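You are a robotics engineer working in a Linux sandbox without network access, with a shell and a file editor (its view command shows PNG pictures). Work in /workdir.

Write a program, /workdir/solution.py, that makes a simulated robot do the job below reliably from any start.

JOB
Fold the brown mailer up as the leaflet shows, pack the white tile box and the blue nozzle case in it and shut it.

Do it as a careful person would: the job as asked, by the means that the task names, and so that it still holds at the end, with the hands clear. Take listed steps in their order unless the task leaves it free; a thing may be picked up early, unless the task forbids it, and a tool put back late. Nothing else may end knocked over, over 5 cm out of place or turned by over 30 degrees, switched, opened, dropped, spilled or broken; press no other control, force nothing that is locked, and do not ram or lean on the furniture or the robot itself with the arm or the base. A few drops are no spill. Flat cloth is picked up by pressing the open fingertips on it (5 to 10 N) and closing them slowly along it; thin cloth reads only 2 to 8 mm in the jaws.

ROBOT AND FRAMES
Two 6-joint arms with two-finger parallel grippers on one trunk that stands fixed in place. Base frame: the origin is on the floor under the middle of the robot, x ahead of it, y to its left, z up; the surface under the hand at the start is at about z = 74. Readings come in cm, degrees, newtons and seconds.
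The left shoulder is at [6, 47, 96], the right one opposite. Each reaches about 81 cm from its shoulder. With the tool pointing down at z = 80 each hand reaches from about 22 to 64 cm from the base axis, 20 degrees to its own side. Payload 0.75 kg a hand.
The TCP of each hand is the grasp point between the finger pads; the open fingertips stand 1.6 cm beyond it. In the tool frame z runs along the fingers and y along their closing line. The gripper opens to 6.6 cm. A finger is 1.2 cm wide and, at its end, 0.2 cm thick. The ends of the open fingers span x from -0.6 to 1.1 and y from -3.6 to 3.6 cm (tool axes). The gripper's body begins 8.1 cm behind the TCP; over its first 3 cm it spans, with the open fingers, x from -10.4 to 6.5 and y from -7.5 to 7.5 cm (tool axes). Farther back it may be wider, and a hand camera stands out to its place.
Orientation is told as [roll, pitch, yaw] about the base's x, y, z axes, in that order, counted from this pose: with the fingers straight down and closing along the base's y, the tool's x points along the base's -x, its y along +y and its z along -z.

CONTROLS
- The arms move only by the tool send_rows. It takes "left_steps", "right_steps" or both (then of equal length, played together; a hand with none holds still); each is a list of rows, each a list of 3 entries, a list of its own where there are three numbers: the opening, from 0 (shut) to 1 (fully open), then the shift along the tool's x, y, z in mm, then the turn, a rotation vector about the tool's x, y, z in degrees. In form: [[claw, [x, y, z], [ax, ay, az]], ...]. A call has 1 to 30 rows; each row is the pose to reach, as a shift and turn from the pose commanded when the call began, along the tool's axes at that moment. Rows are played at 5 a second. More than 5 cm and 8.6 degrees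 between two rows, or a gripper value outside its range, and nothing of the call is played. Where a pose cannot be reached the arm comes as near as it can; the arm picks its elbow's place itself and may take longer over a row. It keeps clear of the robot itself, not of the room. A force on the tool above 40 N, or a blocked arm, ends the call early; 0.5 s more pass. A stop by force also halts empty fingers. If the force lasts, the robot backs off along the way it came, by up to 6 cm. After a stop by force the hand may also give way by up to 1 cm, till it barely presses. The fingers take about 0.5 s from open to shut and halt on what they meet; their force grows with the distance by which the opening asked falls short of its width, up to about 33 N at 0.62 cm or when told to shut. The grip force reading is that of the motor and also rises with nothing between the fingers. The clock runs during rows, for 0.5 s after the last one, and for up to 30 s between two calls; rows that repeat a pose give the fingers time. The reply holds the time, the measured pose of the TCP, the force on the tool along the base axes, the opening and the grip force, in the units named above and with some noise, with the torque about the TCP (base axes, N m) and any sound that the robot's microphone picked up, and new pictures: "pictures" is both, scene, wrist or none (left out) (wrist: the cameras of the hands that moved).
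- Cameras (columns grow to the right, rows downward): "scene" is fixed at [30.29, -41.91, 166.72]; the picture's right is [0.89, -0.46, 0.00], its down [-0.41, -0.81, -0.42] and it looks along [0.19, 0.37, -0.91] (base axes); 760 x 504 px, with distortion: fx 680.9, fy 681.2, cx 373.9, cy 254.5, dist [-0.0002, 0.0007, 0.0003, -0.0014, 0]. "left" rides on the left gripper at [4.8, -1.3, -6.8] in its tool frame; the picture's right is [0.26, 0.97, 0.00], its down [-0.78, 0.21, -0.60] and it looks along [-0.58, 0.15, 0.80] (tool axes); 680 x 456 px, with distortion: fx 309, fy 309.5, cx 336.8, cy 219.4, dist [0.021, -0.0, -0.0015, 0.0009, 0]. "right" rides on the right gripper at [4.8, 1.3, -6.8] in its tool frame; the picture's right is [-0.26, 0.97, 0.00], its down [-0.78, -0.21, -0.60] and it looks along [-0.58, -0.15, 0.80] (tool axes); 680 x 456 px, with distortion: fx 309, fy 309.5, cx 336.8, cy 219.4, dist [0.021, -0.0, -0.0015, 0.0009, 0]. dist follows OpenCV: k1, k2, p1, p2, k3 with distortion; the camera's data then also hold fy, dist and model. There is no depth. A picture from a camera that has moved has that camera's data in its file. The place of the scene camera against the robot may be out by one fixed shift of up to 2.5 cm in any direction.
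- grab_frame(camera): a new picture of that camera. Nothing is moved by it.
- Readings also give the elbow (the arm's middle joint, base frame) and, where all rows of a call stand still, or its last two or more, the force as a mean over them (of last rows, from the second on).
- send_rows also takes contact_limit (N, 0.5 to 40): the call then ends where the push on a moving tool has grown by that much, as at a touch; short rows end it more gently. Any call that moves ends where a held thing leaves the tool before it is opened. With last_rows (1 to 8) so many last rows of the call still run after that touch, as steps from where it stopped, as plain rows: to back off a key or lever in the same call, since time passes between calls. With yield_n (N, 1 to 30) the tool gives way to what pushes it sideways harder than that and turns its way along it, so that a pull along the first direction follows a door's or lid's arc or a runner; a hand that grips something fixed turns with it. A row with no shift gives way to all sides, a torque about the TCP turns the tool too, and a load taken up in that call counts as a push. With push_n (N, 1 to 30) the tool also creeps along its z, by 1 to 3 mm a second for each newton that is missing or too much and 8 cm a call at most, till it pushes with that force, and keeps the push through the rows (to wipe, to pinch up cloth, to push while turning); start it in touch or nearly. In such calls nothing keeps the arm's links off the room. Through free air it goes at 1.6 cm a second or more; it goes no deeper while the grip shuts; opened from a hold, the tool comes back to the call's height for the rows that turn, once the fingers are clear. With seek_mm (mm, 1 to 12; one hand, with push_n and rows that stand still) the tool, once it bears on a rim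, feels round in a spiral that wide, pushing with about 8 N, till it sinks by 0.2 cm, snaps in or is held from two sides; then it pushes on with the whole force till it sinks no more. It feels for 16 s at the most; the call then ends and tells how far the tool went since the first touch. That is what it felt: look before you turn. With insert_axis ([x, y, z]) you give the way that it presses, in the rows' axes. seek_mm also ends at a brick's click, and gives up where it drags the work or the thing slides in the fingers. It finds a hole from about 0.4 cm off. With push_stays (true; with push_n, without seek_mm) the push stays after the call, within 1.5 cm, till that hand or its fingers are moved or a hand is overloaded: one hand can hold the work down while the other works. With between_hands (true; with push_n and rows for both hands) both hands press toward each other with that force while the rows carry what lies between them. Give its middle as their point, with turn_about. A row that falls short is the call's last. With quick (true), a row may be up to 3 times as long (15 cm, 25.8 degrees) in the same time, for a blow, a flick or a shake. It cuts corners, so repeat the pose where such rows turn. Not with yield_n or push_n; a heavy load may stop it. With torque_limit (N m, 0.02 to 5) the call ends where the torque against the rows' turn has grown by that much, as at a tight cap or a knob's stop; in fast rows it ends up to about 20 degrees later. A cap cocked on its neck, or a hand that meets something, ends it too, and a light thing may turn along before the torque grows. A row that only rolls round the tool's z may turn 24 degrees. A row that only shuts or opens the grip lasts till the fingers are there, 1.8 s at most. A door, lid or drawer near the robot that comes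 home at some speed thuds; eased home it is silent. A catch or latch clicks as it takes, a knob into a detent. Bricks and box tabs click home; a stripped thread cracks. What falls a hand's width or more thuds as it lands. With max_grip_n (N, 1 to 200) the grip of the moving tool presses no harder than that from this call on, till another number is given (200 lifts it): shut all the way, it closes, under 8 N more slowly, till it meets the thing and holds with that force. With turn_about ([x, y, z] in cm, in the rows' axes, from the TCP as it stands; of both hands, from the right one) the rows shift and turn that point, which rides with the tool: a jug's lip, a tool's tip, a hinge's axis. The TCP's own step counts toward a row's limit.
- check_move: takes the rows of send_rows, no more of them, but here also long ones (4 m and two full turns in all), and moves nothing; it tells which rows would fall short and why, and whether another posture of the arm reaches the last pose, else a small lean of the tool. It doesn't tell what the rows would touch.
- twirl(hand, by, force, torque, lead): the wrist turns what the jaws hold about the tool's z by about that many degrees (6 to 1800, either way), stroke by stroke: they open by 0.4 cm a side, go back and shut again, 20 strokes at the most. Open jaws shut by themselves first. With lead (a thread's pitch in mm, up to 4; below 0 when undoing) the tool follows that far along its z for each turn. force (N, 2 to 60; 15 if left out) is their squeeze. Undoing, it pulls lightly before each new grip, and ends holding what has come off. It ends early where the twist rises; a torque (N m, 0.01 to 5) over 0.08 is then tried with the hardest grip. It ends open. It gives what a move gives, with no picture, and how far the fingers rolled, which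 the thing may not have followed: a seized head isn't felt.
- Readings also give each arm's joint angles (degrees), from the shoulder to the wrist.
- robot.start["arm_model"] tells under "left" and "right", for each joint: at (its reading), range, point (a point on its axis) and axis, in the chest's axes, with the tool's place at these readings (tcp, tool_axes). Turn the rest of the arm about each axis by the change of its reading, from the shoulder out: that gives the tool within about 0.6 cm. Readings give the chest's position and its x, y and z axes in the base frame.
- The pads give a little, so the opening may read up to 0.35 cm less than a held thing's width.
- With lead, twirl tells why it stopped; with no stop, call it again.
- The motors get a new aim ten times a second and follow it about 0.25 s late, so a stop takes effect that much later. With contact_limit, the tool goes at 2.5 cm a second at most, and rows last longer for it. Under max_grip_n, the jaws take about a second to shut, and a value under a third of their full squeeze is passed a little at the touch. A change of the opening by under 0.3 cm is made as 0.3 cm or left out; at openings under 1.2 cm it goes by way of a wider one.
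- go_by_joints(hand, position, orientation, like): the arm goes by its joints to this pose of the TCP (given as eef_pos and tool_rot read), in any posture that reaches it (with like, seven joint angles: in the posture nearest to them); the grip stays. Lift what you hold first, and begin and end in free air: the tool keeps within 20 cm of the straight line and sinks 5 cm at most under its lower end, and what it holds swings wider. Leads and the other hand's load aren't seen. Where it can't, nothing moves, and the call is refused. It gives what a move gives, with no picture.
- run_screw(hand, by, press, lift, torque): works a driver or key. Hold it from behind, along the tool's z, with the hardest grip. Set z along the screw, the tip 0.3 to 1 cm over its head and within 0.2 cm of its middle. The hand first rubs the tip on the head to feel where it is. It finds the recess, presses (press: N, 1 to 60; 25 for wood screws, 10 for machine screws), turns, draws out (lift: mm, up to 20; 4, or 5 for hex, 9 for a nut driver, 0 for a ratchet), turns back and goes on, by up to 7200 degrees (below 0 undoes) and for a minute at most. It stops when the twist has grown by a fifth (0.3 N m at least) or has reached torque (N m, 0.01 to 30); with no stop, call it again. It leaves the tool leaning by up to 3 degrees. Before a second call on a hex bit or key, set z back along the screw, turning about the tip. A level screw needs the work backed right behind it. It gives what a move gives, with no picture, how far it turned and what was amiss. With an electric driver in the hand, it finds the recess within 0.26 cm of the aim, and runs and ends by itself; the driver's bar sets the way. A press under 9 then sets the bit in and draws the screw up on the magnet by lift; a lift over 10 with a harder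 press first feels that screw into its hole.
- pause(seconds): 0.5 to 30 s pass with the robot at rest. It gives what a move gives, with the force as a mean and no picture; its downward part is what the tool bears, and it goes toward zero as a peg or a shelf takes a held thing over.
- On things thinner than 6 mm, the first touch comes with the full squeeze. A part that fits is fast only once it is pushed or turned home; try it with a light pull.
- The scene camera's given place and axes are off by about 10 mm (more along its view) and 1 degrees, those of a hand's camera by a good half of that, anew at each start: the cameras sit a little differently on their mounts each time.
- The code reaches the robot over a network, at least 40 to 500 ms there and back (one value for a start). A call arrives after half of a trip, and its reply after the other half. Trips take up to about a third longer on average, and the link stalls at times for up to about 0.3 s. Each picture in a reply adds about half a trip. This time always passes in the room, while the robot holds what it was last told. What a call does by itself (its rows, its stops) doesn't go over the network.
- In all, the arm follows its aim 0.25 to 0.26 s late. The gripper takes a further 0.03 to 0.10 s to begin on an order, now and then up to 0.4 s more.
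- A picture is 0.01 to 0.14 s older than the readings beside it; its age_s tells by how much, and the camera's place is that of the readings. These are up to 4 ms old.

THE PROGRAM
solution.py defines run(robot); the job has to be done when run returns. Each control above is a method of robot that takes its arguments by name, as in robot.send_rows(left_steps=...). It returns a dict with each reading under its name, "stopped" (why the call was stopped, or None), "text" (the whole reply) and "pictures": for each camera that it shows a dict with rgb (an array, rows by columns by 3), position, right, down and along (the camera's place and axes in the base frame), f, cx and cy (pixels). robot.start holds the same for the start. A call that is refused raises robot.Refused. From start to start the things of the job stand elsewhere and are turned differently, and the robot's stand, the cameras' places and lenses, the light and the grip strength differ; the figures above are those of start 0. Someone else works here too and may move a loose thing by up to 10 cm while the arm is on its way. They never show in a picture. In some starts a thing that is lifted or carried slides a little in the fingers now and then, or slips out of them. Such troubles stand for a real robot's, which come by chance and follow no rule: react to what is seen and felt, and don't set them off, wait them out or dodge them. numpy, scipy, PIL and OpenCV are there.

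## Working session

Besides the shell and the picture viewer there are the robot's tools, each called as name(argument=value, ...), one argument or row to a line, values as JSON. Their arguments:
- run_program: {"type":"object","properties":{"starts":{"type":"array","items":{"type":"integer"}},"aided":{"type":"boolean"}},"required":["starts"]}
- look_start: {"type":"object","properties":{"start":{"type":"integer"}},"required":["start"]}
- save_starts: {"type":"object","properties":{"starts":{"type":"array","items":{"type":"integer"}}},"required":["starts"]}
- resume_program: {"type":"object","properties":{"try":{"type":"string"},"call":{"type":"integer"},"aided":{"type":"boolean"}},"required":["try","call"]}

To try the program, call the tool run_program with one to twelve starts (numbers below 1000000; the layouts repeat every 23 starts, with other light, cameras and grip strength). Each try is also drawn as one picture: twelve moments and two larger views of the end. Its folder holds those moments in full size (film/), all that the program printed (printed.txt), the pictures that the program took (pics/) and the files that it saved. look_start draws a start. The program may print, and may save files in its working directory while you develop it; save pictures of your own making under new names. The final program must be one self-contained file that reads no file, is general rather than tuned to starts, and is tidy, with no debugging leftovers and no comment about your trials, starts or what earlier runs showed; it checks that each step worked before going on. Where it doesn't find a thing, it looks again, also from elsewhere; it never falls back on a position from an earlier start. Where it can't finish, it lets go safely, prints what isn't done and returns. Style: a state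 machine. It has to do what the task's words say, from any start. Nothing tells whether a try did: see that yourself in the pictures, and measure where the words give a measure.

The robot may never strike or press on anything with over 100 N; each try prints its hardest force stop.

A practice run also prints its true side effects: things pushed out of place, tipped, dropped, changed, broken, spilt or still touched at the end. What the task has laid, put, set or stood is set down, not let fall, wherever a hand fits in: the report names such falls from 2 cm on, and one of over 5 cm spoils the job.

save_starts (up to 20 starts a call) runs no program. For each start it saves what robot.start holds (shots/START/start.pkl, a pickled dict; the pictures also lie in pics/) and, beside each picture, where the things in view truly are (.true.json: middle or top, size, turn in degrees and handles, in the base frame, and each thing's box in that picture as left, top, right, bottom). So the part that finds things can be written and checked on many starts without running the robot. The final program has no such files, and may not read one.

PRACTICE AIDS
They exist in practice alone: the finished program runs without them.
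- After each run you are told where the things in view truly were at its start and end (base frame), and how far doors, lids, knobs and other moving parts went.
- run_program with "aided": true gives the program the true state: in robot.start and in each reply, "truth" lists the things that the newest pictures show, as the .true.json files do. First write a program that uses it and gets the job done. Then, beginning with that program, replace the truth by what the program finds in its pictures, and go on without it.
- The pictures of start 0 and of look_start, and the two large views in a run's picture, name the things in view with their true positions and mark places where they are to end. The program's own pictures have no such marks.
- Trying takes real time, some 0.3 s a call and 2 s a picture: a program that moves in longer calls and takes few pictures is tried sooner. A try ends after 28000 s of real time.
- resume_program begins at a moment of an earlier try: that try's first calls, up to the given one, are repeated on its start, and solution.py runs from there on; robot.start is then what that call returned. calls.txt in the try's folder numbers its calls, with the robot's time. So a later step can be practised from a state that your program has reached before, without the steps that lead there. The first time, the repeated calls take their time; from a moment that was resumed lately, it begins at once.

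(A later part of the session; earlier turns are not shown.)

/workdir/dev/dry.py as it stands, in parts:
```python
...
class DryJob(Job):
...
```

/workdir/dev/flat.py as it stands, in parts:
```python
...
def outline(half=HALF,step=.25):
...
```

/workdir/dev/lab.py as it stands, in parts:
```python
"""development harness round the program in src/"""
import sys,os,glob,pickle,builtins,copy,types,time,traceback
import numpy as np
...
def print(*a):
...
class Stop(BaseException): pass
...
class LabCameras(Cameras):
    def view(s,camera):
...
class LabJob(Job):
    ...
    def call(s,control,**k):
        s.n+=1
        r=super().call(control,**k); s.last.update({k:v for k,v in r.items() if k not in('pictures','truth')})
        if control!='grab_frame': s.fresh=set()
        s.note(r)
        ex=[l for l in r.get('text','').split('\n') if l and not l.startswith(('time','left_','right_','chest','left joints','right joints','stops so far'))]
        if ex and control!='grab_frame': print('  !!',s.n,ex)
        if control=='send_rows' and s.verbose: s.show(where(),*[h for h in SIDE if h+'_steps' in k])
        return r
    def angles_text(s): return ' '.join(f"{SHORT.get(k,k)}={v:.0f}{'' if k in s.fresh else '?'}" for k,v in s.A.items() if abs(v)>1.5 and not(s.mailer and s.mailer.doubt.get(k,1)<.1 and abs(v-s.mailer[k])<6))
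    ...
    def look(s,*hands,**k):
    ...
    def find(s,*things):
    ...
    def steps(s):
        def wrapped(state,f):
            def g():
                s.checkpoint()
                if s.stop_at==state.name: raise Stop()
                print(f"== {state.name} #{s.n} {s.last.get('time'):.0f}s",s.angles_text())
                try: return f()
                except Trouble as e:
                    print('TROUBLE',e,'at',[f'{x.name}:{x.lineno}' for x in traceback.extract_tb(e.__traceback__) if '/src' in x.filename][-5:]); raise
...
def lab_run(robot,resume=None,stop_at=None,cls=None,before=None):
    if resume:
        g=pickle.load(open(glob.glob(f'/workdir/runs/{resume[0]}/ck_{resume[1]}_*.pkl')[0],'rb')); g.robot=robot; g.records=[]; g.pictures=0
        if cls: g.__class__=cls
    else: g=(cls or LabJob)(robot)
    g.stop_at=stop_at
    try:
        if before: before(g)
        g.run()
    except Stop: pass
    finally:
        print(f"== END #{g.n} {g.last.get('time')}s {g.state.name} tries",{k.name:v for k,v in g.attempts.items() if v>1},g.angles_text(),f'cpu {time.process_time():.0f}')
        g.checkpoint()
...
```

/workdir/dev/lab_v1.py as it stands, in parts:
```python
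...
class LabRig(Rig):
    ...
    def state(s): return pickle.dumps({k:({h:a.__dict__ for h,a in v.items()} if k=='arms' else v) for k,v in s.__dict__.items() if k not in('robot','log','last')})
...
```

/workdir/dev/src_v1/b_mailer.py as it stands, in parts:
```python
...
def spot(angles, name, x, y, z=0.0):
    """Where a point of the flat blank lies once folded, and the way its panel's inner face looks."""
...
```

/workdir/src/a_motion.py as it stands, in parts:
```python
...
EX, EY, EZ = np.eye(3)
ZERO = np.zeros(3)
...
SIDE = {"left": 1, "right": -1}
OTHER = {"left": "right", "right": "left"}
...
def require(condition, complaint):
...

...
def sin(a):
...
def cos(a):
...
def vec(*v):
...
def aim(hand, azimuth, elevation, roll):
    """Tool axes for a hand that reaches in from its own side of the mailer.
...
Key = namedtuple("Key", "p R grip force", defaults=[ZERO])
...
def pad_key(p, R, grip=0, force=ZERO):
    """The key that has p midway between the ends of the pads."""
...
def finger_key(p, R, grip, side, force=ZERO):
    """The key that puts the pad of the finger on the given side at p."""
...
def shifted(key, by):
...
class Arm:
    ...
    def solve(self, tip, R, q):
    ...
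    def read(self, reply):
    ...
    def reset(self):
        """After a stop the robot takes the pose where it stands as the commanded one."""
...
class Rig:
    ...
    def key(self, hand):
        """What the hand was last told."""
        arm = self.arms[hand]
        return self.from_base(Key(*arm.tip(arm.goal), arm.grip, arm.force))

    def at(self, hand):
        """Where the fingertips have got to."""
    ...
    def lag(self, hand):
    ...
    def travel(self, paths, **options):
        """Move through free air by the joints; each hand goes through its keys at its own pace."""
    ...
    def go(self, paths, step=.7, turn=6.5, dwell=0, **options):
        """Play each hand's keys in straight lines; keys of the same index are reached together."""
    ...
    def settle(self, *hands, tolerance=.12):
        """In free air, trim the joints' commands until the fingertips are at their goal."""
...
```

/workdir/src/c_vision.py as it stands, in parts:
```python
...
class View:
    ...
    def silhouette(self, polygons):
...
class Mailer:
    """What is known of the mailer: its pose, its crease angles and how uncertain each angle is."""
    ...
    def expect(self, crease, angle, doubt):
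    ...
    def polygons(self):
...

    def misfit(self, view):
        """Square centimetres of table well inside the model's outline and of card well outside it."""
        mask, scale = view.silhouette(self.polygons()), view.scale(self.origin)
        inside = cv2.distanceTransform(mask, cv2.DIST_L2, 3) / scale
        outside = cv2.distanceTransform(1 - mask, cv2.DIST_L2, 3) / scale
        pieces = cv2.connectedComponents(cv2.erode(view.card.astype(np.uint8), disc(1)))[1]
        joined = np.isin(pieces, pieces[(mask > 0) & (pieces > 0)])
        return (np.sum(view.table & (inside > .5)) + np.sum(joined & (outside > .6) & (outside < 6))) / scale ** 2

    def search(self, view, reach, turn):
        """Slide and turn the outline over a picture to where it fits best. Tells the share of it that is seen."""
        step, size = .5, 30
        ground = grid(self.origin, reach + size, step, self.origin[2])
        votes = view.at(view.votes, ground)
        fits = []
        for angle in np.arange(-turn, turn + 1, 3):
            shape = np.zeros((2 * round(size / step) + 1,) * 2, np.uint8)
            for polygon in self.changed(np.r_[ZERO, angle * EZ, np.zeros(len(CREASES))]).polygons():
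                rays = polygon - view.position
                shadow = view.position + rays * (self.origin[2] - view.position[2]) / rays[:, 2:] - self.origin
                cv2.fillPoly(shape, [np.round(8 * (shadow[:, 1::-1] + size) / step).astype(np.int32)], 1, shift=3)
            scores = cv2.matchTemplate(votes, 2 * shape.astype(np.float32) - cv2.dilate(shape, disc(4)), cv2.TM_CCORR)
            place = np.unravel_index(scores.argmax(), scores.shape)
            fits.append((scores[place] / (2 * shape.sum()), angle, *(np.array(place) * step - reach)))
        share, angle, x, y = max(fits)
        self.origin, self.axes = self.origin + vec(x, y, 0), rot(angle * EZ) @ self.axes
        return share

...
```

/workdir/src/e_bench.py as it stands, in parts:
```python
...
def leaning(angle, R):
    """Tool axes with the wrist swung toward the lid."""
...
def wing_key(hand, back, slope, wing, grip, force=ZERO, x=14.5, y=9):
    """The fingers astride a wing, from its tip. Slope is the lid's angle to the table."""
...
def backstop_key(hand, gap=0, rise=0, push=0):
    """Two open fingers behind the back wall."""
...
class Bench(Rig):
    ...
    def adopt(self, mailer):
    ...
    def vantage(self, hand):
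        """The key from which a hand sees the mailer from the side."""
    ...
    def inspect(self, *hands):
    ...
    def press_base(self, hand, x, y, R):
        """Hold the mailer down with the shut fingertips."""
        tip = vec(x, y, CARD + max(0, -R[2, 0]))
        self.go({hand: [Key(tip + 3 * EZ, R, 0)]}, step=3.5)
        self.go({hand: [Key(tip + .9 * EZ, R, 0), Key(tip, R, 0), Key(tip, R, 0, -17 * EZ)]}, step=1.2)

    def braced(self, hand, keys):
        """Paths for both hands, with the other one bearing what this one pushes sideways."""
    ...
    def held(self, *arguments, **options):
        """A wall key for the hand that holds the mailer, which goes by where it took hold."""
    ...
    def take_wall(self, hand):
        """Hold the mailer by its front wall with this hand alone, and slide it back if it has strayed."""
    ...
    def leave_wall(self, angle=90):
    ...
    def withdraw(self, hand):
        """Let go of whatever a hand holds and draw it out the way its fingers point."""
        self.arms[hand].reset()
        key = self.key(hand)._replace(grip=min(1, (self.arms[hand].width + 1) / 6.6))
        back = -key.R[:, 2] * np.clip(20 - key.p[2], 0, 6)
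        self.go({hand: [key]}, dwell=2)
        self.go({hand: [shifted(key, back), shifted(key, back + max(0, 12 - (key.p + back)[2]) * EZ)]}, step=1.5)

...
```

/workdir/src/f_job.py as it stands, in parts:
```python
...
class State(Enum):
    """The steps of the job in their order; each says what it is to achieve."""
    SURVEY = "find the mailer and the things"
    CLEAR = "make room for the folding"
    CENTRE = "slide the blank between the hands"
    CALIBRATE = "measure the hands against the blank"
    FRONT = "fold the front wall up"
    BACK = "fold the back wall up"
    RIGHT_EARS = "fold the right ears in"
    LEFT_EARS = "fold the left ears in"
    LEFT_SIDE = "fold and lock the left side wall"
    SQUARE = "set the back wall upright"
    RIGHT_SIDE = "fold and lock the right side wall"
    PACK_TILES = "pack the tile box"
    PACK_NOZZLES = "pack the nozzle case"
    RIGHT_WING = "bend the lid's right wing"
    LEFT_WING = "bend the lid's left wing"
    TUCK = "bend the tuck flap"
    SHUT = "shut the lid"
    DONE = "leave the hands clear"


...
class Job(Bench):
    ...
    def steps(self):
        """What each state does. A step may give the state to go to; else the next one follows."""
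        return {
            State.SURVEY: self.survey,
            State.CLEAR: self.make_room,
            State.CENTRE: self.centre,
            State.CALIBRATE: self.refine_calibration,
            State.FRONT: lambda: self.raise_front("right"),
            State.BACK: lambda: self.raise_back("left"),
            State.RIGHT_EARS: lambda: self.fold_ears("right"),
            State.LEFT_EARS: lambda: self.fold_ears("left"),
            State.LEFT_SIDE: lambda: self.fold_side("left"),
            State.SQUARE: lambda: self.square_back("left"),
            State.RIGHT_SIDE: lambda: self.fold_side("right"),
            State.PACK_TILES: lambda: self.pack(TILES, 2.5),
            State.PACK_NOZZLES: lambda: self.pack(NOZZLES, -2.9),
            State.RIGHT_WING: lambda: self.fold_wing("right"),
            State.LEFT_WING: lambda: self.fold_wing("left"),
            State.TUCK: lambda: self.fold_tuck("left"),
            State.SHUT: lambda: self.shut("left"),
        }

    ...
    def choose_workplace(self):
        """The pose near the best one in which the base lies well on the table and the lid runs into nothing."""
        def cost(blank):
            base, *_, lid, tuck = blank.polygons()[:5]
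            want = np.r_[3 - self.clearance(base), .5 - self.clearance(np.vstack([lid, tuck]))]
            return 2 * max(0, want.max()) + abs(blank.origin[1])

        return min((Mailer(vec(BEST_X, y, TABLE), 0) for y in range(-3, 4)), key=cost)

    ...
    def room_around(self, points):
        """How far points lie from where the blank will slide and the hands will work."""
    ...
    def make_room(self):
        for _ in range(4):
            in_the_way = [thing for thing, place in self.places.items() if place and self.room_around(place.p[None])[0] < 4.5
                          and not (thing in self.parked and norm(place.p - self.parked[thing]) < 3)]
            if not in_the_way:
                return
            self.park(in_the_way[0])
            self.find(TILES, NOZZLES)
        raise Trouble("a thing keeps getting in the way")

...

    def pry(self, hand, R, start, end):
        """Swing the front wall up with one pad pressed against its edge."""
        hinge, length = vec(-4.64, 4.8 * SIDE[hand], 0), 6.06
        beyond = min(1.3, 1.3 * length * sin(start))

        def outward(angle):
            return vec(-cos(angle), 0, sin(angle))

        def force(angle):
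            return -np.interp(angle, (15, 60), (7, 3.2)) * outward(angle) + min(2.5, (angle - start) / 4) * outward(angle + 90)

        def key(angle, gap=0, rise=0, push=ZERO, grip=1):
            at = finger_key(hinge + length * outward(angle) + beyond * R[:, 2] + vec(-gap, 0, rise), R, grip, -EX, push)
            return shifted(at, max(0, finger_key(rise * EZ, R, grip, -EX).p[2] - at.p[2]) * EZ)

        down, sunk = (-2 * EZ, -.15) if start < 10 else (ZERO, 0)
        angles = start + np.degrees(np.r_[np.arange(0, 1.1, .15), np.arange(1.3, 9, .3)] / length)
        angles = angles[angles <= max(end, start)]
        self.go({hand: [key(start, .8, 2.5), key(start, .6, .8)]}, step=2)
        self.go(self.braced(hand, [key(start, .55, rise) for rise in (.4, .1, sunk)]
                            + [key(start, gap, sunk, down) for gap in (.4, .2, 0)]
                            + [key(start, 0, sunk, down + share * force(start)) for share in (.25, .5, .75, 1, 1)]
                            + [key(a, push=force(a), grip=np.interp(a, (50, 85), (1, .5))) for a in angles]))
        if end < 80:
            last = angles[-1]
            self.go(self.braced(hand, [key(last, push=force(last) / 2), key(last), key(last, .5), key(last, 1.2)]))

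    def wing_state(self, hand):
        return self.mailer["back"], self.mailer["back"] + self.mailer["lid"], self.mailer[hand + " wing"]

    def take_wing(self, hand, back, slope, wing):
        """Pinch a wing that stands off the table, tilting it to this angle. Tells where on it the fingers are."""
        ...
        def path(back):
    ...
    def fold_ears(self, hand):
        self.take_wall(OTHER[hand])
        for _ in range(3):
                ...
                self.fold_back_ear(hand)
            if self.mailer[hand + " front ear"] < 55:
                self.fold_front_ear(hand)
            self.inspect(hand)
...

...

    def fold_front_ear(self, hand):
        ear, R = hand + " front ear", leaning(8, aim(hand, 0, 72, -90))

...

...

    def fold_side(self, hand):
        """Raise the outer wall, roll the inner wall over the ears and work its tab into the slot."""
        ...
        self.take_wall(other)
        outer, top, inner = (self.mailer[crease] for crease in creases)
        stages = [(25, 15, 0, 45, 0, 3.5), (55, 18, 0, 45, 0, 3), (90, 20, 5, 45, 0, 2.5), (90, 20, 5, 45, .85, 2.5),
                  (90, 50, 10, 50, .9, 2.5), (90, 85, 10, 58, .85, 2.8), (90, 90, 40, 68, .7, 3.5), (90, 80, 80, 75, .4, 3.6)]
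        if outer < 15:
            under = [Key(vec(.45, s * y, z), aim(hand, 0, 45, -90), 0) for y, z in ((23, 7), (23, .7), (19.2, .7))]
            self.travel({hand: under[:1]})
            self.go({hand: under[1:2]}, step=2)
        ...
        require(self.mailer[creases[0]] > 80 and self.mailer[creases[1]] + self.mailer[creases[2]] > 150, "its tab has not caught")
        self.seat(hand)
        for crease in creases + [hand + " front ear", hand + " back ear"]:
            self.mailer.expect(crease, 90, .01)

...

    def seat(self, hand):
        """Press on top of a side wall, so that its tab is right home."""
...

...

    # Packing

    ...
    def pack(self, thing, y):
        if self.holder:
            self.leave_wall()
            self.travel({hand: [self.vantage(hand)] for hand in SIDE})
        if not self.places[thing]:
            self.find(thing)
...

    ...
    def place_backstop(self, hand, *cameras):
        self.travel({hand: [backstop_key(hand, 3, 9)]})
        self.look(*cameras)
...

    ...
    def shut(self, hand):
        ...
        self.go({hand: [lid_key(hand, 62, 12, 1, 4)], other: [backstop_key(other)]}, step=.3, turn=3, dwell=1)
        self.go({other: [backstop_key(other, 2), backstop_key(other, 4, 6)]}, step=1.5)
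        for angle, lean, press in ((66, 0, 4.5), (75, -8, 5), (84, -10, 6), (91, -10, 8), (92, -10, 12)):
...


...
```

```bash
cd /workdir; cp -r src /tmp/src_050; python3 - <<'EOF'
import re
def sub(f,a,b,n=1):
    s=open(f).read(); assert s.count(a)>=1,(f,a); assert n!=1 or s.count(a)==1,(f,a,s.count(a)); open(f,'w').write(s.replace(a,b))
A,C,E,F='src/a_motion.py','src/c_vision.py','src/e_bench.py','src/f_job.py'
# 1 withdraw
sub(E,"""        self.arms[hand].reset()
        key = self.key(hand)._replace(grip=min(1, (self.arms[hand].width + 1) / 6.6))
""","""        arm = self.arms[hand]
        arm.goal, arm.force = arm.measured.copy(), ZERO
        key = self.key(hand)._replace(grip=min(1, (arm.width + 1) / 6.6))
""")
# 2
sub(E,"Key(tip, R, 0, -17 * EZ)","Key(tip, R, 0, -13 * EZ)")
# 3
sub(F,"""        for _ in range(4):
            in_the_way = [thing for thing, place in self.places.items() if place and self.room_around(place.p[None])[0] < 4.5
""","""        if not all(self.places.values()):
            self.find(TILES, NOZZLES)
        for _ in range(4):
            in_the_way = [thing for thing, place in self.places.items() if self.room_around(place.p[None])[0] < 4.5
""")
# 6
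s=open(C).read(); i=s.index('    def misfit'); j=s.index('    def search')
s=s[:i]+'''    def misfit(self, view):
        """Square centimetres of table that a picture shows well inside the model's outline."""
        scale = view.scale(self.origin)
        inside = cv2.distanceTransform(view.silhouette(self.polygons()), cv2.DIST_L2, 3) / scale
        return np.sum(view.table & (inside > .5)) / scale ** 2

'''+s[j:]; open(C,'w').write(s)
# 4 pry
sub(F,"""        for _ in range(4):
            if self.mailer["front"] > 4:
                break
            self.pry(hand, prying, 0, 30)
""","""        for depth in (.1, .3, -.05, .45):
            if self.mailer["front"] > 4:
                break
            self.pry(hand, prying, 0, 30, depth)
""")
s=open(F).read(); i=s.index('    def pry('); j=s.index('    def wing_state')
s=s[:i]+'''    def pry(self, hand, R, start, end, depth=0):
        """Swing the front wall up with one pad pressed against its edge; the finger begins this deep in the table."""
        hinge, length = vec(-4.64, 4.8 * SIDE[hand], 0), 6.06
        beyond = min(1.3, 1.3 * length * sin(start))

        def outward(angle):
            return vec(-cos(angle), 0, sin(angle))

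        def force(angle):
            lift = np.clip((angle - start - 4) / 4, 0, 2.5)
            return -np.interp(angle, (15, 60), (7, 3.2)) * outward(angle) + lift * outward(angle + 90)

        def key(angle, gap=0, rise=0, push=ZERO, grip=1):
            at = finger_key(hinge + length * outward(angle) + beyond * R[:, 2] + vec(-gap, 0, rise), R, grip, -EX, push)
            return shifted(at, max(0, finger_key(rise * EZ, R, grip, -EX).p[2] - at.p[2]) * EZ)

        self.go({hand: [key(start, .8, 2.5), key(start, .6, 1)]}, step=2)
        self.settle(hand)
        self.go({hand: [key(start, .5, rise) for rise in (.6, .3, -depth)]})
        self.go(self.braced(hand, [key(start, gap, -depth) for gap in (.25, 0)]
                            + [key(start, 0, -depth, share * force(start)) for share in (.25, .5, .75, 1)]))
        if start < 4:
            self.go({hand: [key(start, 0, rise, force(start)) for rise in np.arange(-depth, .25, .03)]})
            self.go({hand: [key(start, 0, rise, force(start)) for rise in np.arange(.25, .6, .03)]})
        rise = np.r_[np.arange(.6 * (start < 4), 1.1, .15), np.arange(1.3, 9, .3)]
        angles = [angle for angle in start + np.degrees(rise / length) if angle <= max(end, start)]
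        if self.lag(hand)[0] < -1.5:
            self.go(self.braced(hand, [key(start, 0, 2)]))
            return
        self.go(self.braced(hand, [key(a, push=force(a), grip=np.interp(a, (50, 85), (1, .5))) for a in angles]))
        if end < 80:
            last = angles[-1]
            self.go(self.braced(hand, [key(last, push=force(last) / 2), key(last), key(last, .5), key(last, 1.2)]))

'''+s[j:]
# 7 ears
i=s.index('    def fold_front_ear'); j=s.index('    def fold_side')
s=s[:i]+'''    def flatten_ear(self, hand, wall):
        """From above, push an ear of an upright wall nearly flat on it, so that it springs back to about square."""
        ear, s = f"{hand} {wall} ear", 1 if wall == "back" else -1
        R = leaning(-24 if wall == "back" else 8, aim(hand, 0, 72, -90))

        def key(angle, gap=0, rise=0, push=0):
            p, n = spot({wall: 90, ear: angle}, ear, 8.4 * s, 11 * SIDE[hand], -.1 - gap)
            return pad_key(p - .55 * n + rise * EZ, R, 0, push * n)

        start = max(-5, min(self.mailer[ear] - 25, 40))
        self.travel({hand: [key(start, .8, 4.5)]})
        self.go({hand: [key(start, .8)]}, step=2)
        self.mailer.expect(ear, 82, 12 if start > 0 else 28)
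        self.go(self.braced(hand, [key(a, push=np.interp(a, (110, 170), (0, 3))) for a in range(10, 171, 20) if a > start]), dwell=1)
        self.go(self.braced(hand, [key(150), key(130), key(130, rise=4.5)]), step=1.5)

'''+s[j:]
s=s.replace('self.fold_front_ear(hand)','self.flatten_ear(hand, "front")')
open(F,'w').write(s)
sub(F,"""        outer, top, inner = (self.mailer[crease] for crease in creases)
""","""        outer, top, inner = (self.mailer[crease] for crease in creases)
        if outer < 15 and self.mailer["back"] > 78:
            self.flatten_ear(hand, "back")
        if outer < 15 and self.attempts[self.state] > 1:
            self.flatten_ear(hand, "front")
""")
sub(F,"""        self.seat(hand)
        for crease in creases""","""        for crease in creases""")
s=open(F).read(); i=s.index('    def seat('); j=s.index('    # Packing')
s=s[:i]+'''    def seat(self, *hands):
        """Press on top of side walls, so that their tabs are right home."""
        tops = {hand: pad_key(vec(0, 7.85 * SIDE[hand], 6.35), aim(hand, 0, 74, -90)) for hand in hands}
        self.travel({hand: [shifted(top, 4 * EZ)] for hand, top in tops.items()})
        self.go({hand: [shifted(top, .9 * EZ)] for hand, top in tops.items()}, step=2)
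        self.settle(*hands)
        self.go({hand: [top, top._replace(force=-12 * EZ)] for hand, top in tops.items()}, dwell=1)
        self.go({hand: [top, shifted(top, 5 * EZ)] for hand, top in tops.items()}, step=2)

    def square_back(self, hand):
        """Push the back wall home against the finished side wall, by a wing of the lid."""
        self.take_wall(OTHER[hand])
        for most in (8, 11):
            back, slope, wing = self.wing_state(hand)
            if back > 82:
                break
            wing += 5
            grip = self.take_wing(hand, back, slope, wing)
            self.go({self.holder: [self.held(press=15)]})
            self.mailer.expect("back", 80, 12)
            for angle, push in ((back + 6, 1), (70, 2), (76, 2.5), (82, 3), (88, 3.5), (92, 4), (92, 6), (92, most)):
                if angle > back:
                    key = wing_key(hand, angle, 20, wing, 0, vec(-push, 0, -.2 * push), **grip)
                    self.go(self.braced(hand, [key]), step=.4, dwell=1)
            rest = wing_key(hand, 88, 45, wing, 0, **grip)
            self.go(self.braced(hand, [wing_key(hand, 90, 20, wing, 0, **grip), rest, rest._replace(grip=.4)]))
            self.go({hand: [wing_key(hand, 88, 45, wing, .4, x=13.8, y=14)], self.holder: [self.held(press=10)]}, step=2)
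            self.mailer.expect("back", 87, 10)
            self.inspect(hand)
            if self.mailer["back"] < 82:
                self.mailer.expect("back", 80, 12)
                self.look(hand)
        require(self.mailer["back"] > 82, "it has sprung back")
        self.seat(hand)

    def seat_sides(self):
        self.leave_wall()
        self.travel({hand: [self.vantage(hand)] for hand in SIDE})
        self.look(*SIDE)
        self.seat(*SIDE)
        self.inspect(*SIDE)

'''+s[j:]
s=s.replace('''    PACK_TILES = ''','''    SEAT = "press both side walls home"
    PACK_TILES = ''',1).replace('''            State.PACK_TILES:''','''            State.SEAT: self.seat_sides,
            State.PACK_TILES:''',1).replace('''        if self.holder:
            self.leave_wall()
            self.travel({hand: [self.vantage(hand)] for hand in SIDE})
        if not self.places[thing]:''','''        if not self.places[thing]:''')
open(F,'w').write(s)
L='dev/lab.py'
sub(L,"""        s.n+=1
        r=super().call""","""        if os.path.exists('/workdir/dev/deadline') and time.time()>float(open('/workdir/dev/deadline').read()): print('WALL CLOCK'); raise Stop()
        s.n+=1
        r=super().call""")
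sub(L,"""print(f"== {state.name} #{s.n} {s.last.get('time'):.0f}s",s.angles_text())""","""print(f"== {state.name} #{s.n} {s.last.get('time'):.0f}s {time.strftime('%H:%M')}",s.angles_text())""")
sub(L,"""f'cpu {time.process_time():.0f}')""","""f'cpu {time.process_time():.0f} rss {resource.getrusage(0).ru_maxrss//1024}',time.strftime('%H:%M'))""")
sub(L,"import sys,os,","import resource,sys,os,")
EOF
/usr/bin/time -v python3 dev/dry.py NONE 11 2>&1 | grep -v '^\s[A-Z]' | cut -c1-200; free -m; nproc
```

```text
bash: line 401: /usr/bin/time: No such file or directory
               total        used        free      shared  buff/cache   available
Mem:            3984         233        3842          13          65        3751
Swap:              0           0           0
2
```

```bash
cd /workdir; python3 - <<'EOF' 2>&1 | cut -c1-200
import sys,runpy,resource
sys.argv=['dry.py','NONE','11']
runpy.run_path('dev/dry.py',run_name='__main__')
print('rss',resource.getrusage(0).ru_maxrss//1024)
EOF
```

```text
--- layout 11 blank [32.   5.1] -4 [array([40.5, 28.8]), array([ 42.2, -24. ])]
== SURVEY 0s calls 0 pics 0
== CLEAR 53s calls 16 pics 16
   park tile box [40.5 28.8] -> [36. 46.] left
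   park nozzle case [ 42.2 -24. ] -> [ 30. -26.] right
== CENTRE 100s calls 40 pics 26
== CALIBRATE 115s calls 44 pics 29
== FRONT 147s calls 52 pics 46
   go pry:281<raise_front:254 apart 3.7 r:trunk=17.6
== BACK 194s calls 71 pics 49
== RIGHT_EARS 247s calls 94 pics 53
== LEFT_EARS 283s calls 107 pics 56
== LEFT_SIDE 323s calls 122 pics 59
   go rock:471<latch:477 apart 1.3 
== SQUARE 388s calls 159 pics 61
   PATH inspect:123<square_back:510 apart 11.6 l:tip+/lW=0.7
== RIGHT_SIDE 424s calls 178 pics 63
   go slip_under:368<fold_side:445 apart 24.1 r:nozzle case=1.2
== SEAT 515s calls 225 pics 66
== PACK_TILES 541s calls 233 pics 72
== PACK_NOZZLES 580s calls 246 pics 84
   go set_down:296<carry_in:562 apart 10.5 r:tile box=0.2
== RIGHT_WING 616s calls 259 pics 96
== LEFT_WING 670s calls 278 pics 103
== TUCK 730s calls 299 pics 110
TROUBLE a pose is out of the right arm's reach at ['<lambda>:68', 'fold_tuck:646', 'place_backstop:621', 'travel:255', 'require:25']
   end TUCK t=760 workplace [35.3  3. ] 0
rss 163
```

```bash
cd /workdir; for wp in 35.3,3,0 35.3,2,0 35.3,-3,0 36.3,3,0 35.3,0,0; do echo "WP $wp"; WP=$wp python3 dev/dry.py NONE 11 0 2>&1 | grep -i 'trouble\|PATH' | sort | uniq | cut -c1-200; done
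```

```text
WP 35.3,3,0
   PATH inspect:123<square_back:510 apart 11.6 l:tip+/lW=0.7
   PATH inspect:123<square_back:510 apart 11.7 l:tip+/lW=0.7
TROUBLE a pose is out of the right arm's reach at ['<lambda>:68', 'fold_tuck:646', 'place_backstop:621', 'travel:255', 'require:25']
WP 35.3,2,0
   PATH inspect:123<square_back:510 apart 11.6 l:tip+/lW=0.7
TROUBLE it has sprung open at ['<lambda>:69', 'shut:682', 'require:25']
WP 35.3,-3,0
   PATH inspect:123<square_back:510 apart 11.4 l:tip+/lW=0.8
TROUBLE it has sprung open at ['<lambda>:69', 'shut:682', 'require:25']
WP 36.3,3,0
   PATH inspect:123<square_back:510 apart 11.7 l:tip+/lW=0.6
TROUBLE a pose is out of the right arm's reach at ['<lambda>:68', 'fold_tuck:646', 'place_backstop:621', 'travel:255', 'require:25']
WP 35.3,0,0
   PATH inspect:123<square_back:510 apart 11.5 l:tip+/lW=0.7
   PATH inspect:123<square_back:510 apart 11.6 l:tip+/lW=0.7
TROUBLE it has sprung open at ['<lambda>:69', 'shut:682', 'require:25']
```

```bash
cd /workdir; cat > /tmp/t.py <<'EOF'
import sys; sys.path.insert(0,'/workdir/dev')
from dry import *
for lay in (11,0,5):
  g=DryJob(lay)
  for x,y in ((35.3,0),(35.3,2),(35.3,3),(36.5,3),(37.3,1)):
    g.adopt(Mailer(vec(x,y,74),0)); o=[]
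    for a in ((3,9),(3,7),(2,7),(4,6),(2,0),(0,0)):
        arm=g.arms['right']; k=backstop_key('right',*a)
        q,m=arm.solve(g.origin+g.axes@k.p,g.axes@k.R,vec(45,35,95,0,50,0)); o.append(f'{a}:{q[2]:.0f}/{q[4]:.0f}/{m:.1f}')
    print(lay,x,y,*o)
print(g.arms['right'].limits)
EOF
python3 /tmp/t.py
```

```text
11 35.3 0 (3, 9):43/81/0.0 (3, 7):44/79/0.0 (2, 7):49/77/0.0 (4, 6):39/81/0.0 (2, 0):50/71/0.0 (0, 0):58/67/0.0
11 35.3 2 (3, 9):33/84/0.0 (3, 7):35/82/0.0 (2, 7):41/79/0.0 (4, 6):27/85/0.0 (2, 0):43/73/0.0 (0, 0):52/69/0.0
11 35.3 3 (3, 9):25/87/0.0 (3, 7):28/84/0.0 (2, 7):36/81/0.0 (4, 6):15/89/3.1 (2, 0):38/75/0.0 (0, 0):48/70/0.0
11 36.5 3 (3, 9):20/89/3.3 (3, 7):10/91/3.4 (2, 7):26/85/0.0 (4, 6):4/93/1.2 (2, 0):29/79/1.7 (0, 0):42/73/0.0
11 37.3 1 (3, 9):18/91/0.0 (3, 7):23/88/0.0 (2, 7):33/83/0.0 (4, 6):10/92/4.5 (2, 0):35/77/0.0 (0, 0):47/72/0.0
0 35.3 0 (3, 9):43/81/0.0 (3, 7):44/79/0.0 (2, 7):49/77/0.0 (4, 6):39/81/0.0 (2, 0):51/71/0.0 (0, 0):58/67/0.0
0 35.3 2 (3, 9):33/84/0.0 (3, 7):35/82/0.0 (2, 7):41/79/0.0 (4, 6):27/84/0.0 (2, 0):43/73/0.0 (0, 0):52/69/0.0
0 35.3 3 (3, 9):25/87/0.0 (3, 7):28/84/0.0 (2, 7):36/81/0.0 (4, 6):15/89/3.0 (2, 0):38/75/0.0 (0, 0):48/70/0.0
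0 36.5 3 (3, 9):16/90/4.9 (3, 7):10/91/3.4 (2, 7):26/85/0.0 (4, 6):12/90/9.9 (2, 0):29/79/1.7 (0, 0):42/73/0.0
0 37.3 1 (3, 9):18/91/0.0 (3, 7):23/88/0.0 (2, 7):33/83/0.0 (4, 6):8/93/3.8 (2, 0):35/77/0.0 (0, 0):47/72/0.0
5 35.3 0 (3, 9):43/81/0.0 (3, 7):44/79/0.0 (2, 7):49/77/0.0 (4, 6):39/81/0.0 (2, 0):51/71/0.0 (0, 0):59/67/0.0
5 35.3 2 (3, 9):33/84/0.0 (3, 7):35/82/0.0 (2, 7):41/79/0.0 (4, 6):27/84/0.0 (2, 0):43/73/0.0 (0, 0):52/69/0.0
5 35.3 3 (3, 9):25/87/0.0 (3, 7):28/84/0.0 (2, 7):36/81/0.0 (4, 6):15/89/3.0 (2, 0):38/75/0.0 (0, 0):48/70/0.0
5 36.5 3 (3, 9):16/90/4.9 (3, 7):10/91/3.4 (2, 7):26/85/0.0 (4, 6):4/93/1.1 (2, 0):29/79/1.7 (0, 0):42/73/0.0
5 37.3 1 (3, 9):18/91/0.0 (3, 7):23/88/0.0 (2, 7):33/83/0.0 (4, 6):10/92/7.3 (2, 0):35/77/0.0 (0, 0):47/72/0.0
[[-175.  175.]
 [-104.   70.]
 [   2.  178.]
 [-175.  175.]
 [-105.  126.]
 [-175.  175.]]
```

```bash
cd /workdir; sed -i 's/for y in range(-3, 4)), key=cost)/for y in range(-3, 2)), key=cost)/; s/backstop_key(hand, 3, 9)/backstop_key(hand, 2.2, 7.5)/; s/backstop_key(other, 4, 6)/backstop_key(other, 2.7, 7)/; s/wing, .4, x=13.8, y=14)\], self.holder/wing, .4, x=13.8, y=15)], self.holder/' src/f_job.py
for wp in 35.3,3,0 36.5,1,0 35.3,-4,0; do echo "WP $wp"; WP=$wp python3 dev/dry.py NONE 11 0 2>&1 | grep -i 'trouble\|PATH' | sort | uniq | cut -c1-200; done
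python3 -c "import time; print(time.time()+80*60)" > dev/deadline
```

```text
WP 35.3,3,0
TROUBLE it has sprung open at ['<lambda>:69', 'shut:682', 'require:25']
WP 36.5,1,0
TROUBLE it has sprung open at ['<lambda>:69', 'shut:682', 'require:25']
WP 35.3,-4,0
TROUBLE a pose is out of the left arm's reach at ['fold_wing:571', 'bend_wing:597', 'go:277', 'joints:235', 'require:25']
```

run_program(
  starts=[0,1,2,3,4,5,7,8,9,10,11,15],
  aided=true,
)

```text
start 0: the program ran to its end; ended at 478 s after 286 calls; force stops 1, the hardest at 40 N; side effects: none; picture: runs/051_start0/film.png
truly, at the start (base frame, cm): brown mailer middle [39.3, -17.6, 74.1], turned -97.0 degrees; white tile box middle [43.8, 12.0, 74.8], turned -64.0 degrees; brown mailer inside top [39.7, -17.6, 74.3], turned -97.0 degrees; blue nozzle case middle [60.2, -37.0, 74.9], turned -65.0 degrees; brown mailer right inner wall middle [37.2, -35.6, 74.1], turned to -0.0 degrees (shut 90.0, open 0.0); brown mailer right wall top middle [37.6, -32.3, 74.1], turned to -0.0 degrees (shut 90.0, open 0.0); brown mailer right outer wall middle [38.0, -28.9, 74.1], turned to -0.0 degrees (shut 90.0, open 0.0); brown mailer right front ear middle [30.6, -26.7, 74.1], turned to -0.0 degrees (shut 90.0, open 0.0); brown mailer right back ear middle [45.6, -28.4, 74.1], turned to 0.0 degrees (shut 90.0, open 0.0); brown mailer right lid wing middle [53.3, -28.7, 74.1], turned to 0.0 degrees (shut 90.0, open 0.0); brown mailer left front ear middle [32.9, -6.8, 74.1], turned to -0.0 degrees (shut 90.0, open 0.0); brown mailer front wall middle [31.6, -16.7, 74.1], turned to 0.0 degrees (shut 90.0, open 0.0); brown mailer back wall middle [46.9, -18.5, 74.1], turned to -0.0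 degrees (shut 90.0, open 0.0); brown mailer left inner wall middle [41.3, 0.4, 74.1], turned to -0.0 degrees (shut 90.0, open 0.0); brown mailer left wall top middle [40.9, -2.9, 74.1], turned to -0.0 degrees (shut 90.0, open 0.0); brown mailer left outer wall middle [40.5, -6.3, 74.1], turned to -0.0 degrees (shut 90.0, open 0.0)
truly, at the end (base frame, cm): brown mailer middle [35.4, 0.1, 74.2], turned -90.0 degrees; white tile box middle [52.1, 32.1, 74.8], turned -25.0 degrees; brown mailer inside top [35.8, 0.1, 74.3], turned -90.0 degrees; blue nozzle case middle [60.2, -37.0, 74.9], turned -65.0 degrees; brown mailer right inner wall middle [35.5, -18.0, 74.2], turned to -0.0 degrees (shut 90.0, open 0.0); brown mailer left inner wall middle [35.3, 18.2, 74.2], turned to -0.0 degrees (shut 90.0, open 0.0); brown mailer right wall top middle [35.5, -14.7, 74.2], turned to 0.1 degrees (shut 90.0, open 0.0); brown mailer left wall top middle [35.3, 14.9, 74.2], turned to 0.1 degrees (shut 90.0, open 0.0); brown mailer right outer wall middle [35.5, -11.3, 74.2], turned to 0.0 degrees (shut 90.0, open 0.0); brown mailer right front ear middle [27.9, -9.9, 74.2], turned to 0.0 degrees (shut 90.0, open 0.0); brown mailer left outer wall middle [35.4, 11.5, 74.2], turned to 0.0 degrees (shut 90.0, open 0.0); brown mailer left front ear middle [27.8, 10.1, 74.2], turned to 0.1 degrees (shut 90.0, open 0.0); brown mailer right back ear middle [43.0, -9.8, 74.2], turned to 0.1 degrees (shut 90.0, open 0.0); brown mailer left back ear middle [42.9, 10.2, 74.2], turned to 0.1 degrees (shut 90.0, open 0.0); brown mailer front wall middle [27.8, 0.1, 74.2], turned to 0.1 degrees (shut 90.0, open 0.0); brown mailer right lid wing middle [50.7, -9.2, 74.2], turned to 0.0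 degrees (shut 90.0, open 0.0)
truly, parts that move: brown mailer right inner wall turns from 90 (shut) to 0 (open) degrees: -0 at the start, -0 to -0 on the way, -0 at the end; brown mailer right wall top turns from 90 (shut) to 0 (open) degrees: -0 at the start, -0 to 0.2 on the way, 0.1 at the end; brown mailer right outer wall turns from 90 (shut) to 0 (open) degrees: -0 at the start, -0 to 0.1 on the way, 0 at the end; brown mailer right front ear turns from 90 (shut) to 0 (open) degrees: -0 at the start, -0 to -0 on the way, 0 at the end; brown mailer right back ear turns from 90 (shut) to 0 (open) degrees: 0 at the start, 0 to 0.1 on the way, 0.1 at the end; brown mailer right lid wing turns from 90 (shut) to 0 (open) degrees: 0 at the start, 0 to 0 on the way, 0 at the end; brown mailer left front ear turns from 90 (shut) to 0 (open) degrees: -0 at the start, -0 to 0.1 on the way, 0.1 at the end; brown mailer front wall turns from 90 (shut) to 0 (open) degrees: 0 at the start, 0 to 1.2 on the way, 0.1 at the end

start 1: the program ran to its end; ended at 275 s after 237 calls; force stops 0; side effects: none; picture: runs/051_start1/film.png
truly, at the start (base frame, cm): brown mailer middle [26.6, -0.1, 74.1], turned -106.0 degrees; white tile box middle [27.5, 28.8, 74.8], turned -115.0 degrees; brown mailer inside top [27.0, -0.2, 74.3], turned -106.0 degrees; blue nozzle case middle [49.0, -28.3, 74.9], turned -108.0 degrees; brown mailer left wall top middle [30.8, 14.1, 74.1], turned to -0.0 degrees (shut 90.0, open 0.0); brown mailer left inner wall middle [31.7, 17.3, 74.1], turned to -0.0 degrees (shut 90.0, open 0.0); brown mailer left outer wall middle [29.8, 10.9, 74.1], turned to -0.0 degrees (shut 90.0, open 0.0); brown mailer left back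 ear middle [36.7, 7.4, 74.1], turned to 0.0 degrees (shut 90.0, open 0.0); brown mailer left front ear middle [22.2, 11.7, 74.1], turned to -0.0 degrees (shut 90.0, open 0.0); brown mailer left lid wing middle [43.9, 4.7, 74.1], turned to 0.0 degrees (shut 90.0, open 0.0); brown mailer back wall middle [34.0, -2.2, 74.1], turned to -0.0 degrees (shut 90.0, open 0.0); brown mailer front wall middle [19.3, 2.1, 74.1], turned to 0.0 degrees (shut 90.0, open 0.0); brown mailer right back ear middle [31.0, -11.8, 74.1], turned to 0.0 degrees (shut 90.0, open 0.0); brown mailer right lid wing middle [38.5, -13.4, 74.1], turned to 0.0 degrees (shut 90.0, open 0.0); brown mailer right outer wall middle [23.4, -11.0, 74.1], turned to -0.0 degrees (shut 90.0, open 0.0); brown mailer right wall top middle [22.5, -14.2, 74.1], turned to -0.0 degrees (shut 90.0, open 0.0)
truly, at the end (base frame, cm): brown mailer middle [26.6, -0.1, 74.1], turned -106.0 degrees; white tile box middle [27.5, 28.8, 74.8], turned -115.0 degrees; brown mailer inside top [27.0, -0.2, 74.3], turned -106.0 degrees; blue nozzle case middle [49.0, -28.3, 74.9], turned -108.0 degrees; brown mailer left inner wall middle [31.7, 17.3, 74.1], turned to -0.0 degrees (shut 90.0, open 0.0); brown mailer right inner wall middle [21.5, -17.4, 74.1], turned to -0.0 degrees (shut 90.0, open 0.0); brown mailer left wall top middle [30.8, 14.1, 74.1], turned to -0.0 degrees (shut 90.0, open 0.0); brown mailer right wall top middle [22.5, -14.2, 74.1], turned to -0.0 degrees (shut 90.0, open 0.0); brown mailer right back ear middle [31.0, -11.8, 74.1], turned to 0.0 degrees (shut 90.0, open 0.0); brown mailer left front ear middle [22.2, 11.7, 74.1], turned to -0.0 degrees (shut 90.0, open 0.0); brown mailer left outer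 wall middle [29.8, 10.9, 74.1], turned to -0.0 degrees (shut 90.0, open 0.0); brown mailer right outer wall middle [23.4, -11.0, 74.1], turned to -0.0 degrees (shut 90.0, open 0.0); brown mailer right lid wing middle [38.5, -13.4, 74.1], turned to 0.0 degrees (shut 90.0, open 0.0); brown mailer left back ear middle [36.7, 7.4, 74.1], turned to 0.0 degrees (shut 90.0, open 0.0); brown mailer right front ear middle [16.6, -7.5, 74.1], turned to -0.0 degrees (shut 90.0, open 0.0); brown mailer back wall middle [34.0, -2.2, 74.1], turned to -0.0 degrees (shut 90.0, open 0.0)
truly, parts that move: brown mailer left wall top turns from 90 (shut) to 0 (open) degrees: -0 at the start, -0 to -0 on the way, -0 at the end; brown mailer left inner wall turns from 90 (shut) to 0 (open) degrees: -0 at the start, -0 to -0 on the way, -0 at the end; brown mailer left outer wall turns from 90 (shut) to 0 (open) degrees: -0 at the start, -0 to -0 on the way, -0 at the end; brown mailer left back ear turns from 90 (shut) to 0 (open) degrees: 0 at the start, 0 to 0 on the way, 0 at the end; brown mailer left front ear turns from 90 (shut) to 0 (open) degrees: -0 at the start, -0 to -0 on the way, -0 at the end; brown mailer left lid wing turns from 90 (shut) to 0 (open) degrees: 0 at the start, 0 to 0 on the way, 0 at the end; brown mailer back wall turns from 90 (shut) to 0 (open) degrees: -0 at the start, -0 to -0 on the way, -0 at the end; brown mailer front wall turns from 90 (shut) to 0 (open) degrees: 0 at the start, 0 to 0 on the way, 0 at the end

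start 2: the program ran to its end; ended at 715 s after 392 calls; force stops 1, the hardest at 40 N; side effects: none; picture: runs/051_start2/film.png
truly, at the start (base frame, cm): brown mailer middle [35.6, -19.1, 74.1], turned -79.0 degrees; white tile box middle [44.7, 13.2, 74.8], turned -81.0 degrees; brown mailer inside top [36.0, -19.0, 74.3], turned -79.0 degrees; blue nozzle case middle [57.6, -42.1, 74.9], turned -77.0 degrees; brown mailer right inner wall middle [39.2, -36.8, 74.1], turned to -0.0 degrees (shut 90.0, open 0.0); brown mailer right wall top middle [38.6, -33.6, 74.1], turned to -0.0 degrees (shut 90.0, open 0.0); brown mailer right outer wall middle [37.9, -30.3, 74.1], turned to -0.0 degrees (shut 90.0, open 0.0); brown mailer left inner wall middle [32.1, -1.4, 74.1], turned to -0.0 degrees (shut 90.0, open 0.0); brown mailer left wall top middle [32.7, -4.6, 74.1], turned to -0.0 degrees (shut 90.0, open 0.0); brown mailer left outer wall middle [33.4, -7.9, 74.1], turned to -0.0 degrees (shut 90.0, open 0.0); brown mailer left front ear middle [26.3, -10.8, 74.1], turned to -0.0 degrees (shut 90.0, open 0.0); brown mailer right back ear middle [45.0, -27.4, 74.1], turned to 0.0 degrees (shut 90.0, open 0.0); brown mailer right front ear middle [30.2, -30.4, 74.1], turned to -0.0 degrees (shut 90.0, open 0.0); brown mailer left back ear middle [41.1, -7.8, 74.1], turned to 0.0 degrees (shut 90.0, open 0.0); brown mailer right lid wing middle [52.4, -25.3, 74.1], turned to 0.0 degrees (shut 90.0, open 0.0); brown mailer front wall middle [28.1, -20.6, 74.1], turned to 0.0 degrees (shut 90.0, open 0.0)
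truly, at the end (base frame, cm): brown mailer middle [33.3, -1.2, 75.6], turned -87.0 degrees; white tile box middle [50.7, 32.0, 74.8], turned -26.0 degrees; brown mailer inside top [33.7, -1.2, 75.7], turned -87.0 degrees; blue nozzle case middle [57.6, -42.1, 74.9], turned -77.0 degrees; brown mailer right inner wall middle [34.2, -19.3, 75.8], turned to 0.2 degrees (shut 90.0, open 0.0); brown mailer right front ear middle [31.0, -9.8, 80.2], turned to 76.0 degrees (shut 90.0, open 0.0); brown mailer left wall top middle [34.3, 11.2, 80.4], turned to 4.6 degrees (shut 90.0, open 0.0); brown mailer right wall top middle [34.0, -16.0, 75.7], turned to 0.9 degrees (shut 90.0, open 0.0); brown mailer left inner wall middle [35.1, 9.1, 82.5], turned to 83.0 degrees (shut 90.0, open 0.0); brown mailer right outer wall middle [33.8, -12.6, 75.7], turned to 0.3 degrees (shut 90.0, open 0.0); brown mailer left front ear middle [30.3, 6.7, 80.2], turned to 88.8 degrees (shut 90.0, open 0.0); brown mailer left outer wall middle [33.6, 9.0, 77.9], turned to 51.6 degrees (shut 90.0, open 0.0); brown mailer right back ear middle [40.0, -9.9, 77.0], turned to 59.1 degrees (shut 90.0, open 0.0); brown mailer left back ear middle [39.1, 8.0, 77.0], turned to 61.5 degrees (shut 90.0, open 0.0); brown mailer front wall middle [28.6, -1.4, 80.1], turned to 66.5 degrees (shut 90.0, open 0.0); brown mailer right lid wing middle [48.0, -10.0, 76.1], turned to 1.1 degrees (shut 90.0, open 0.0)
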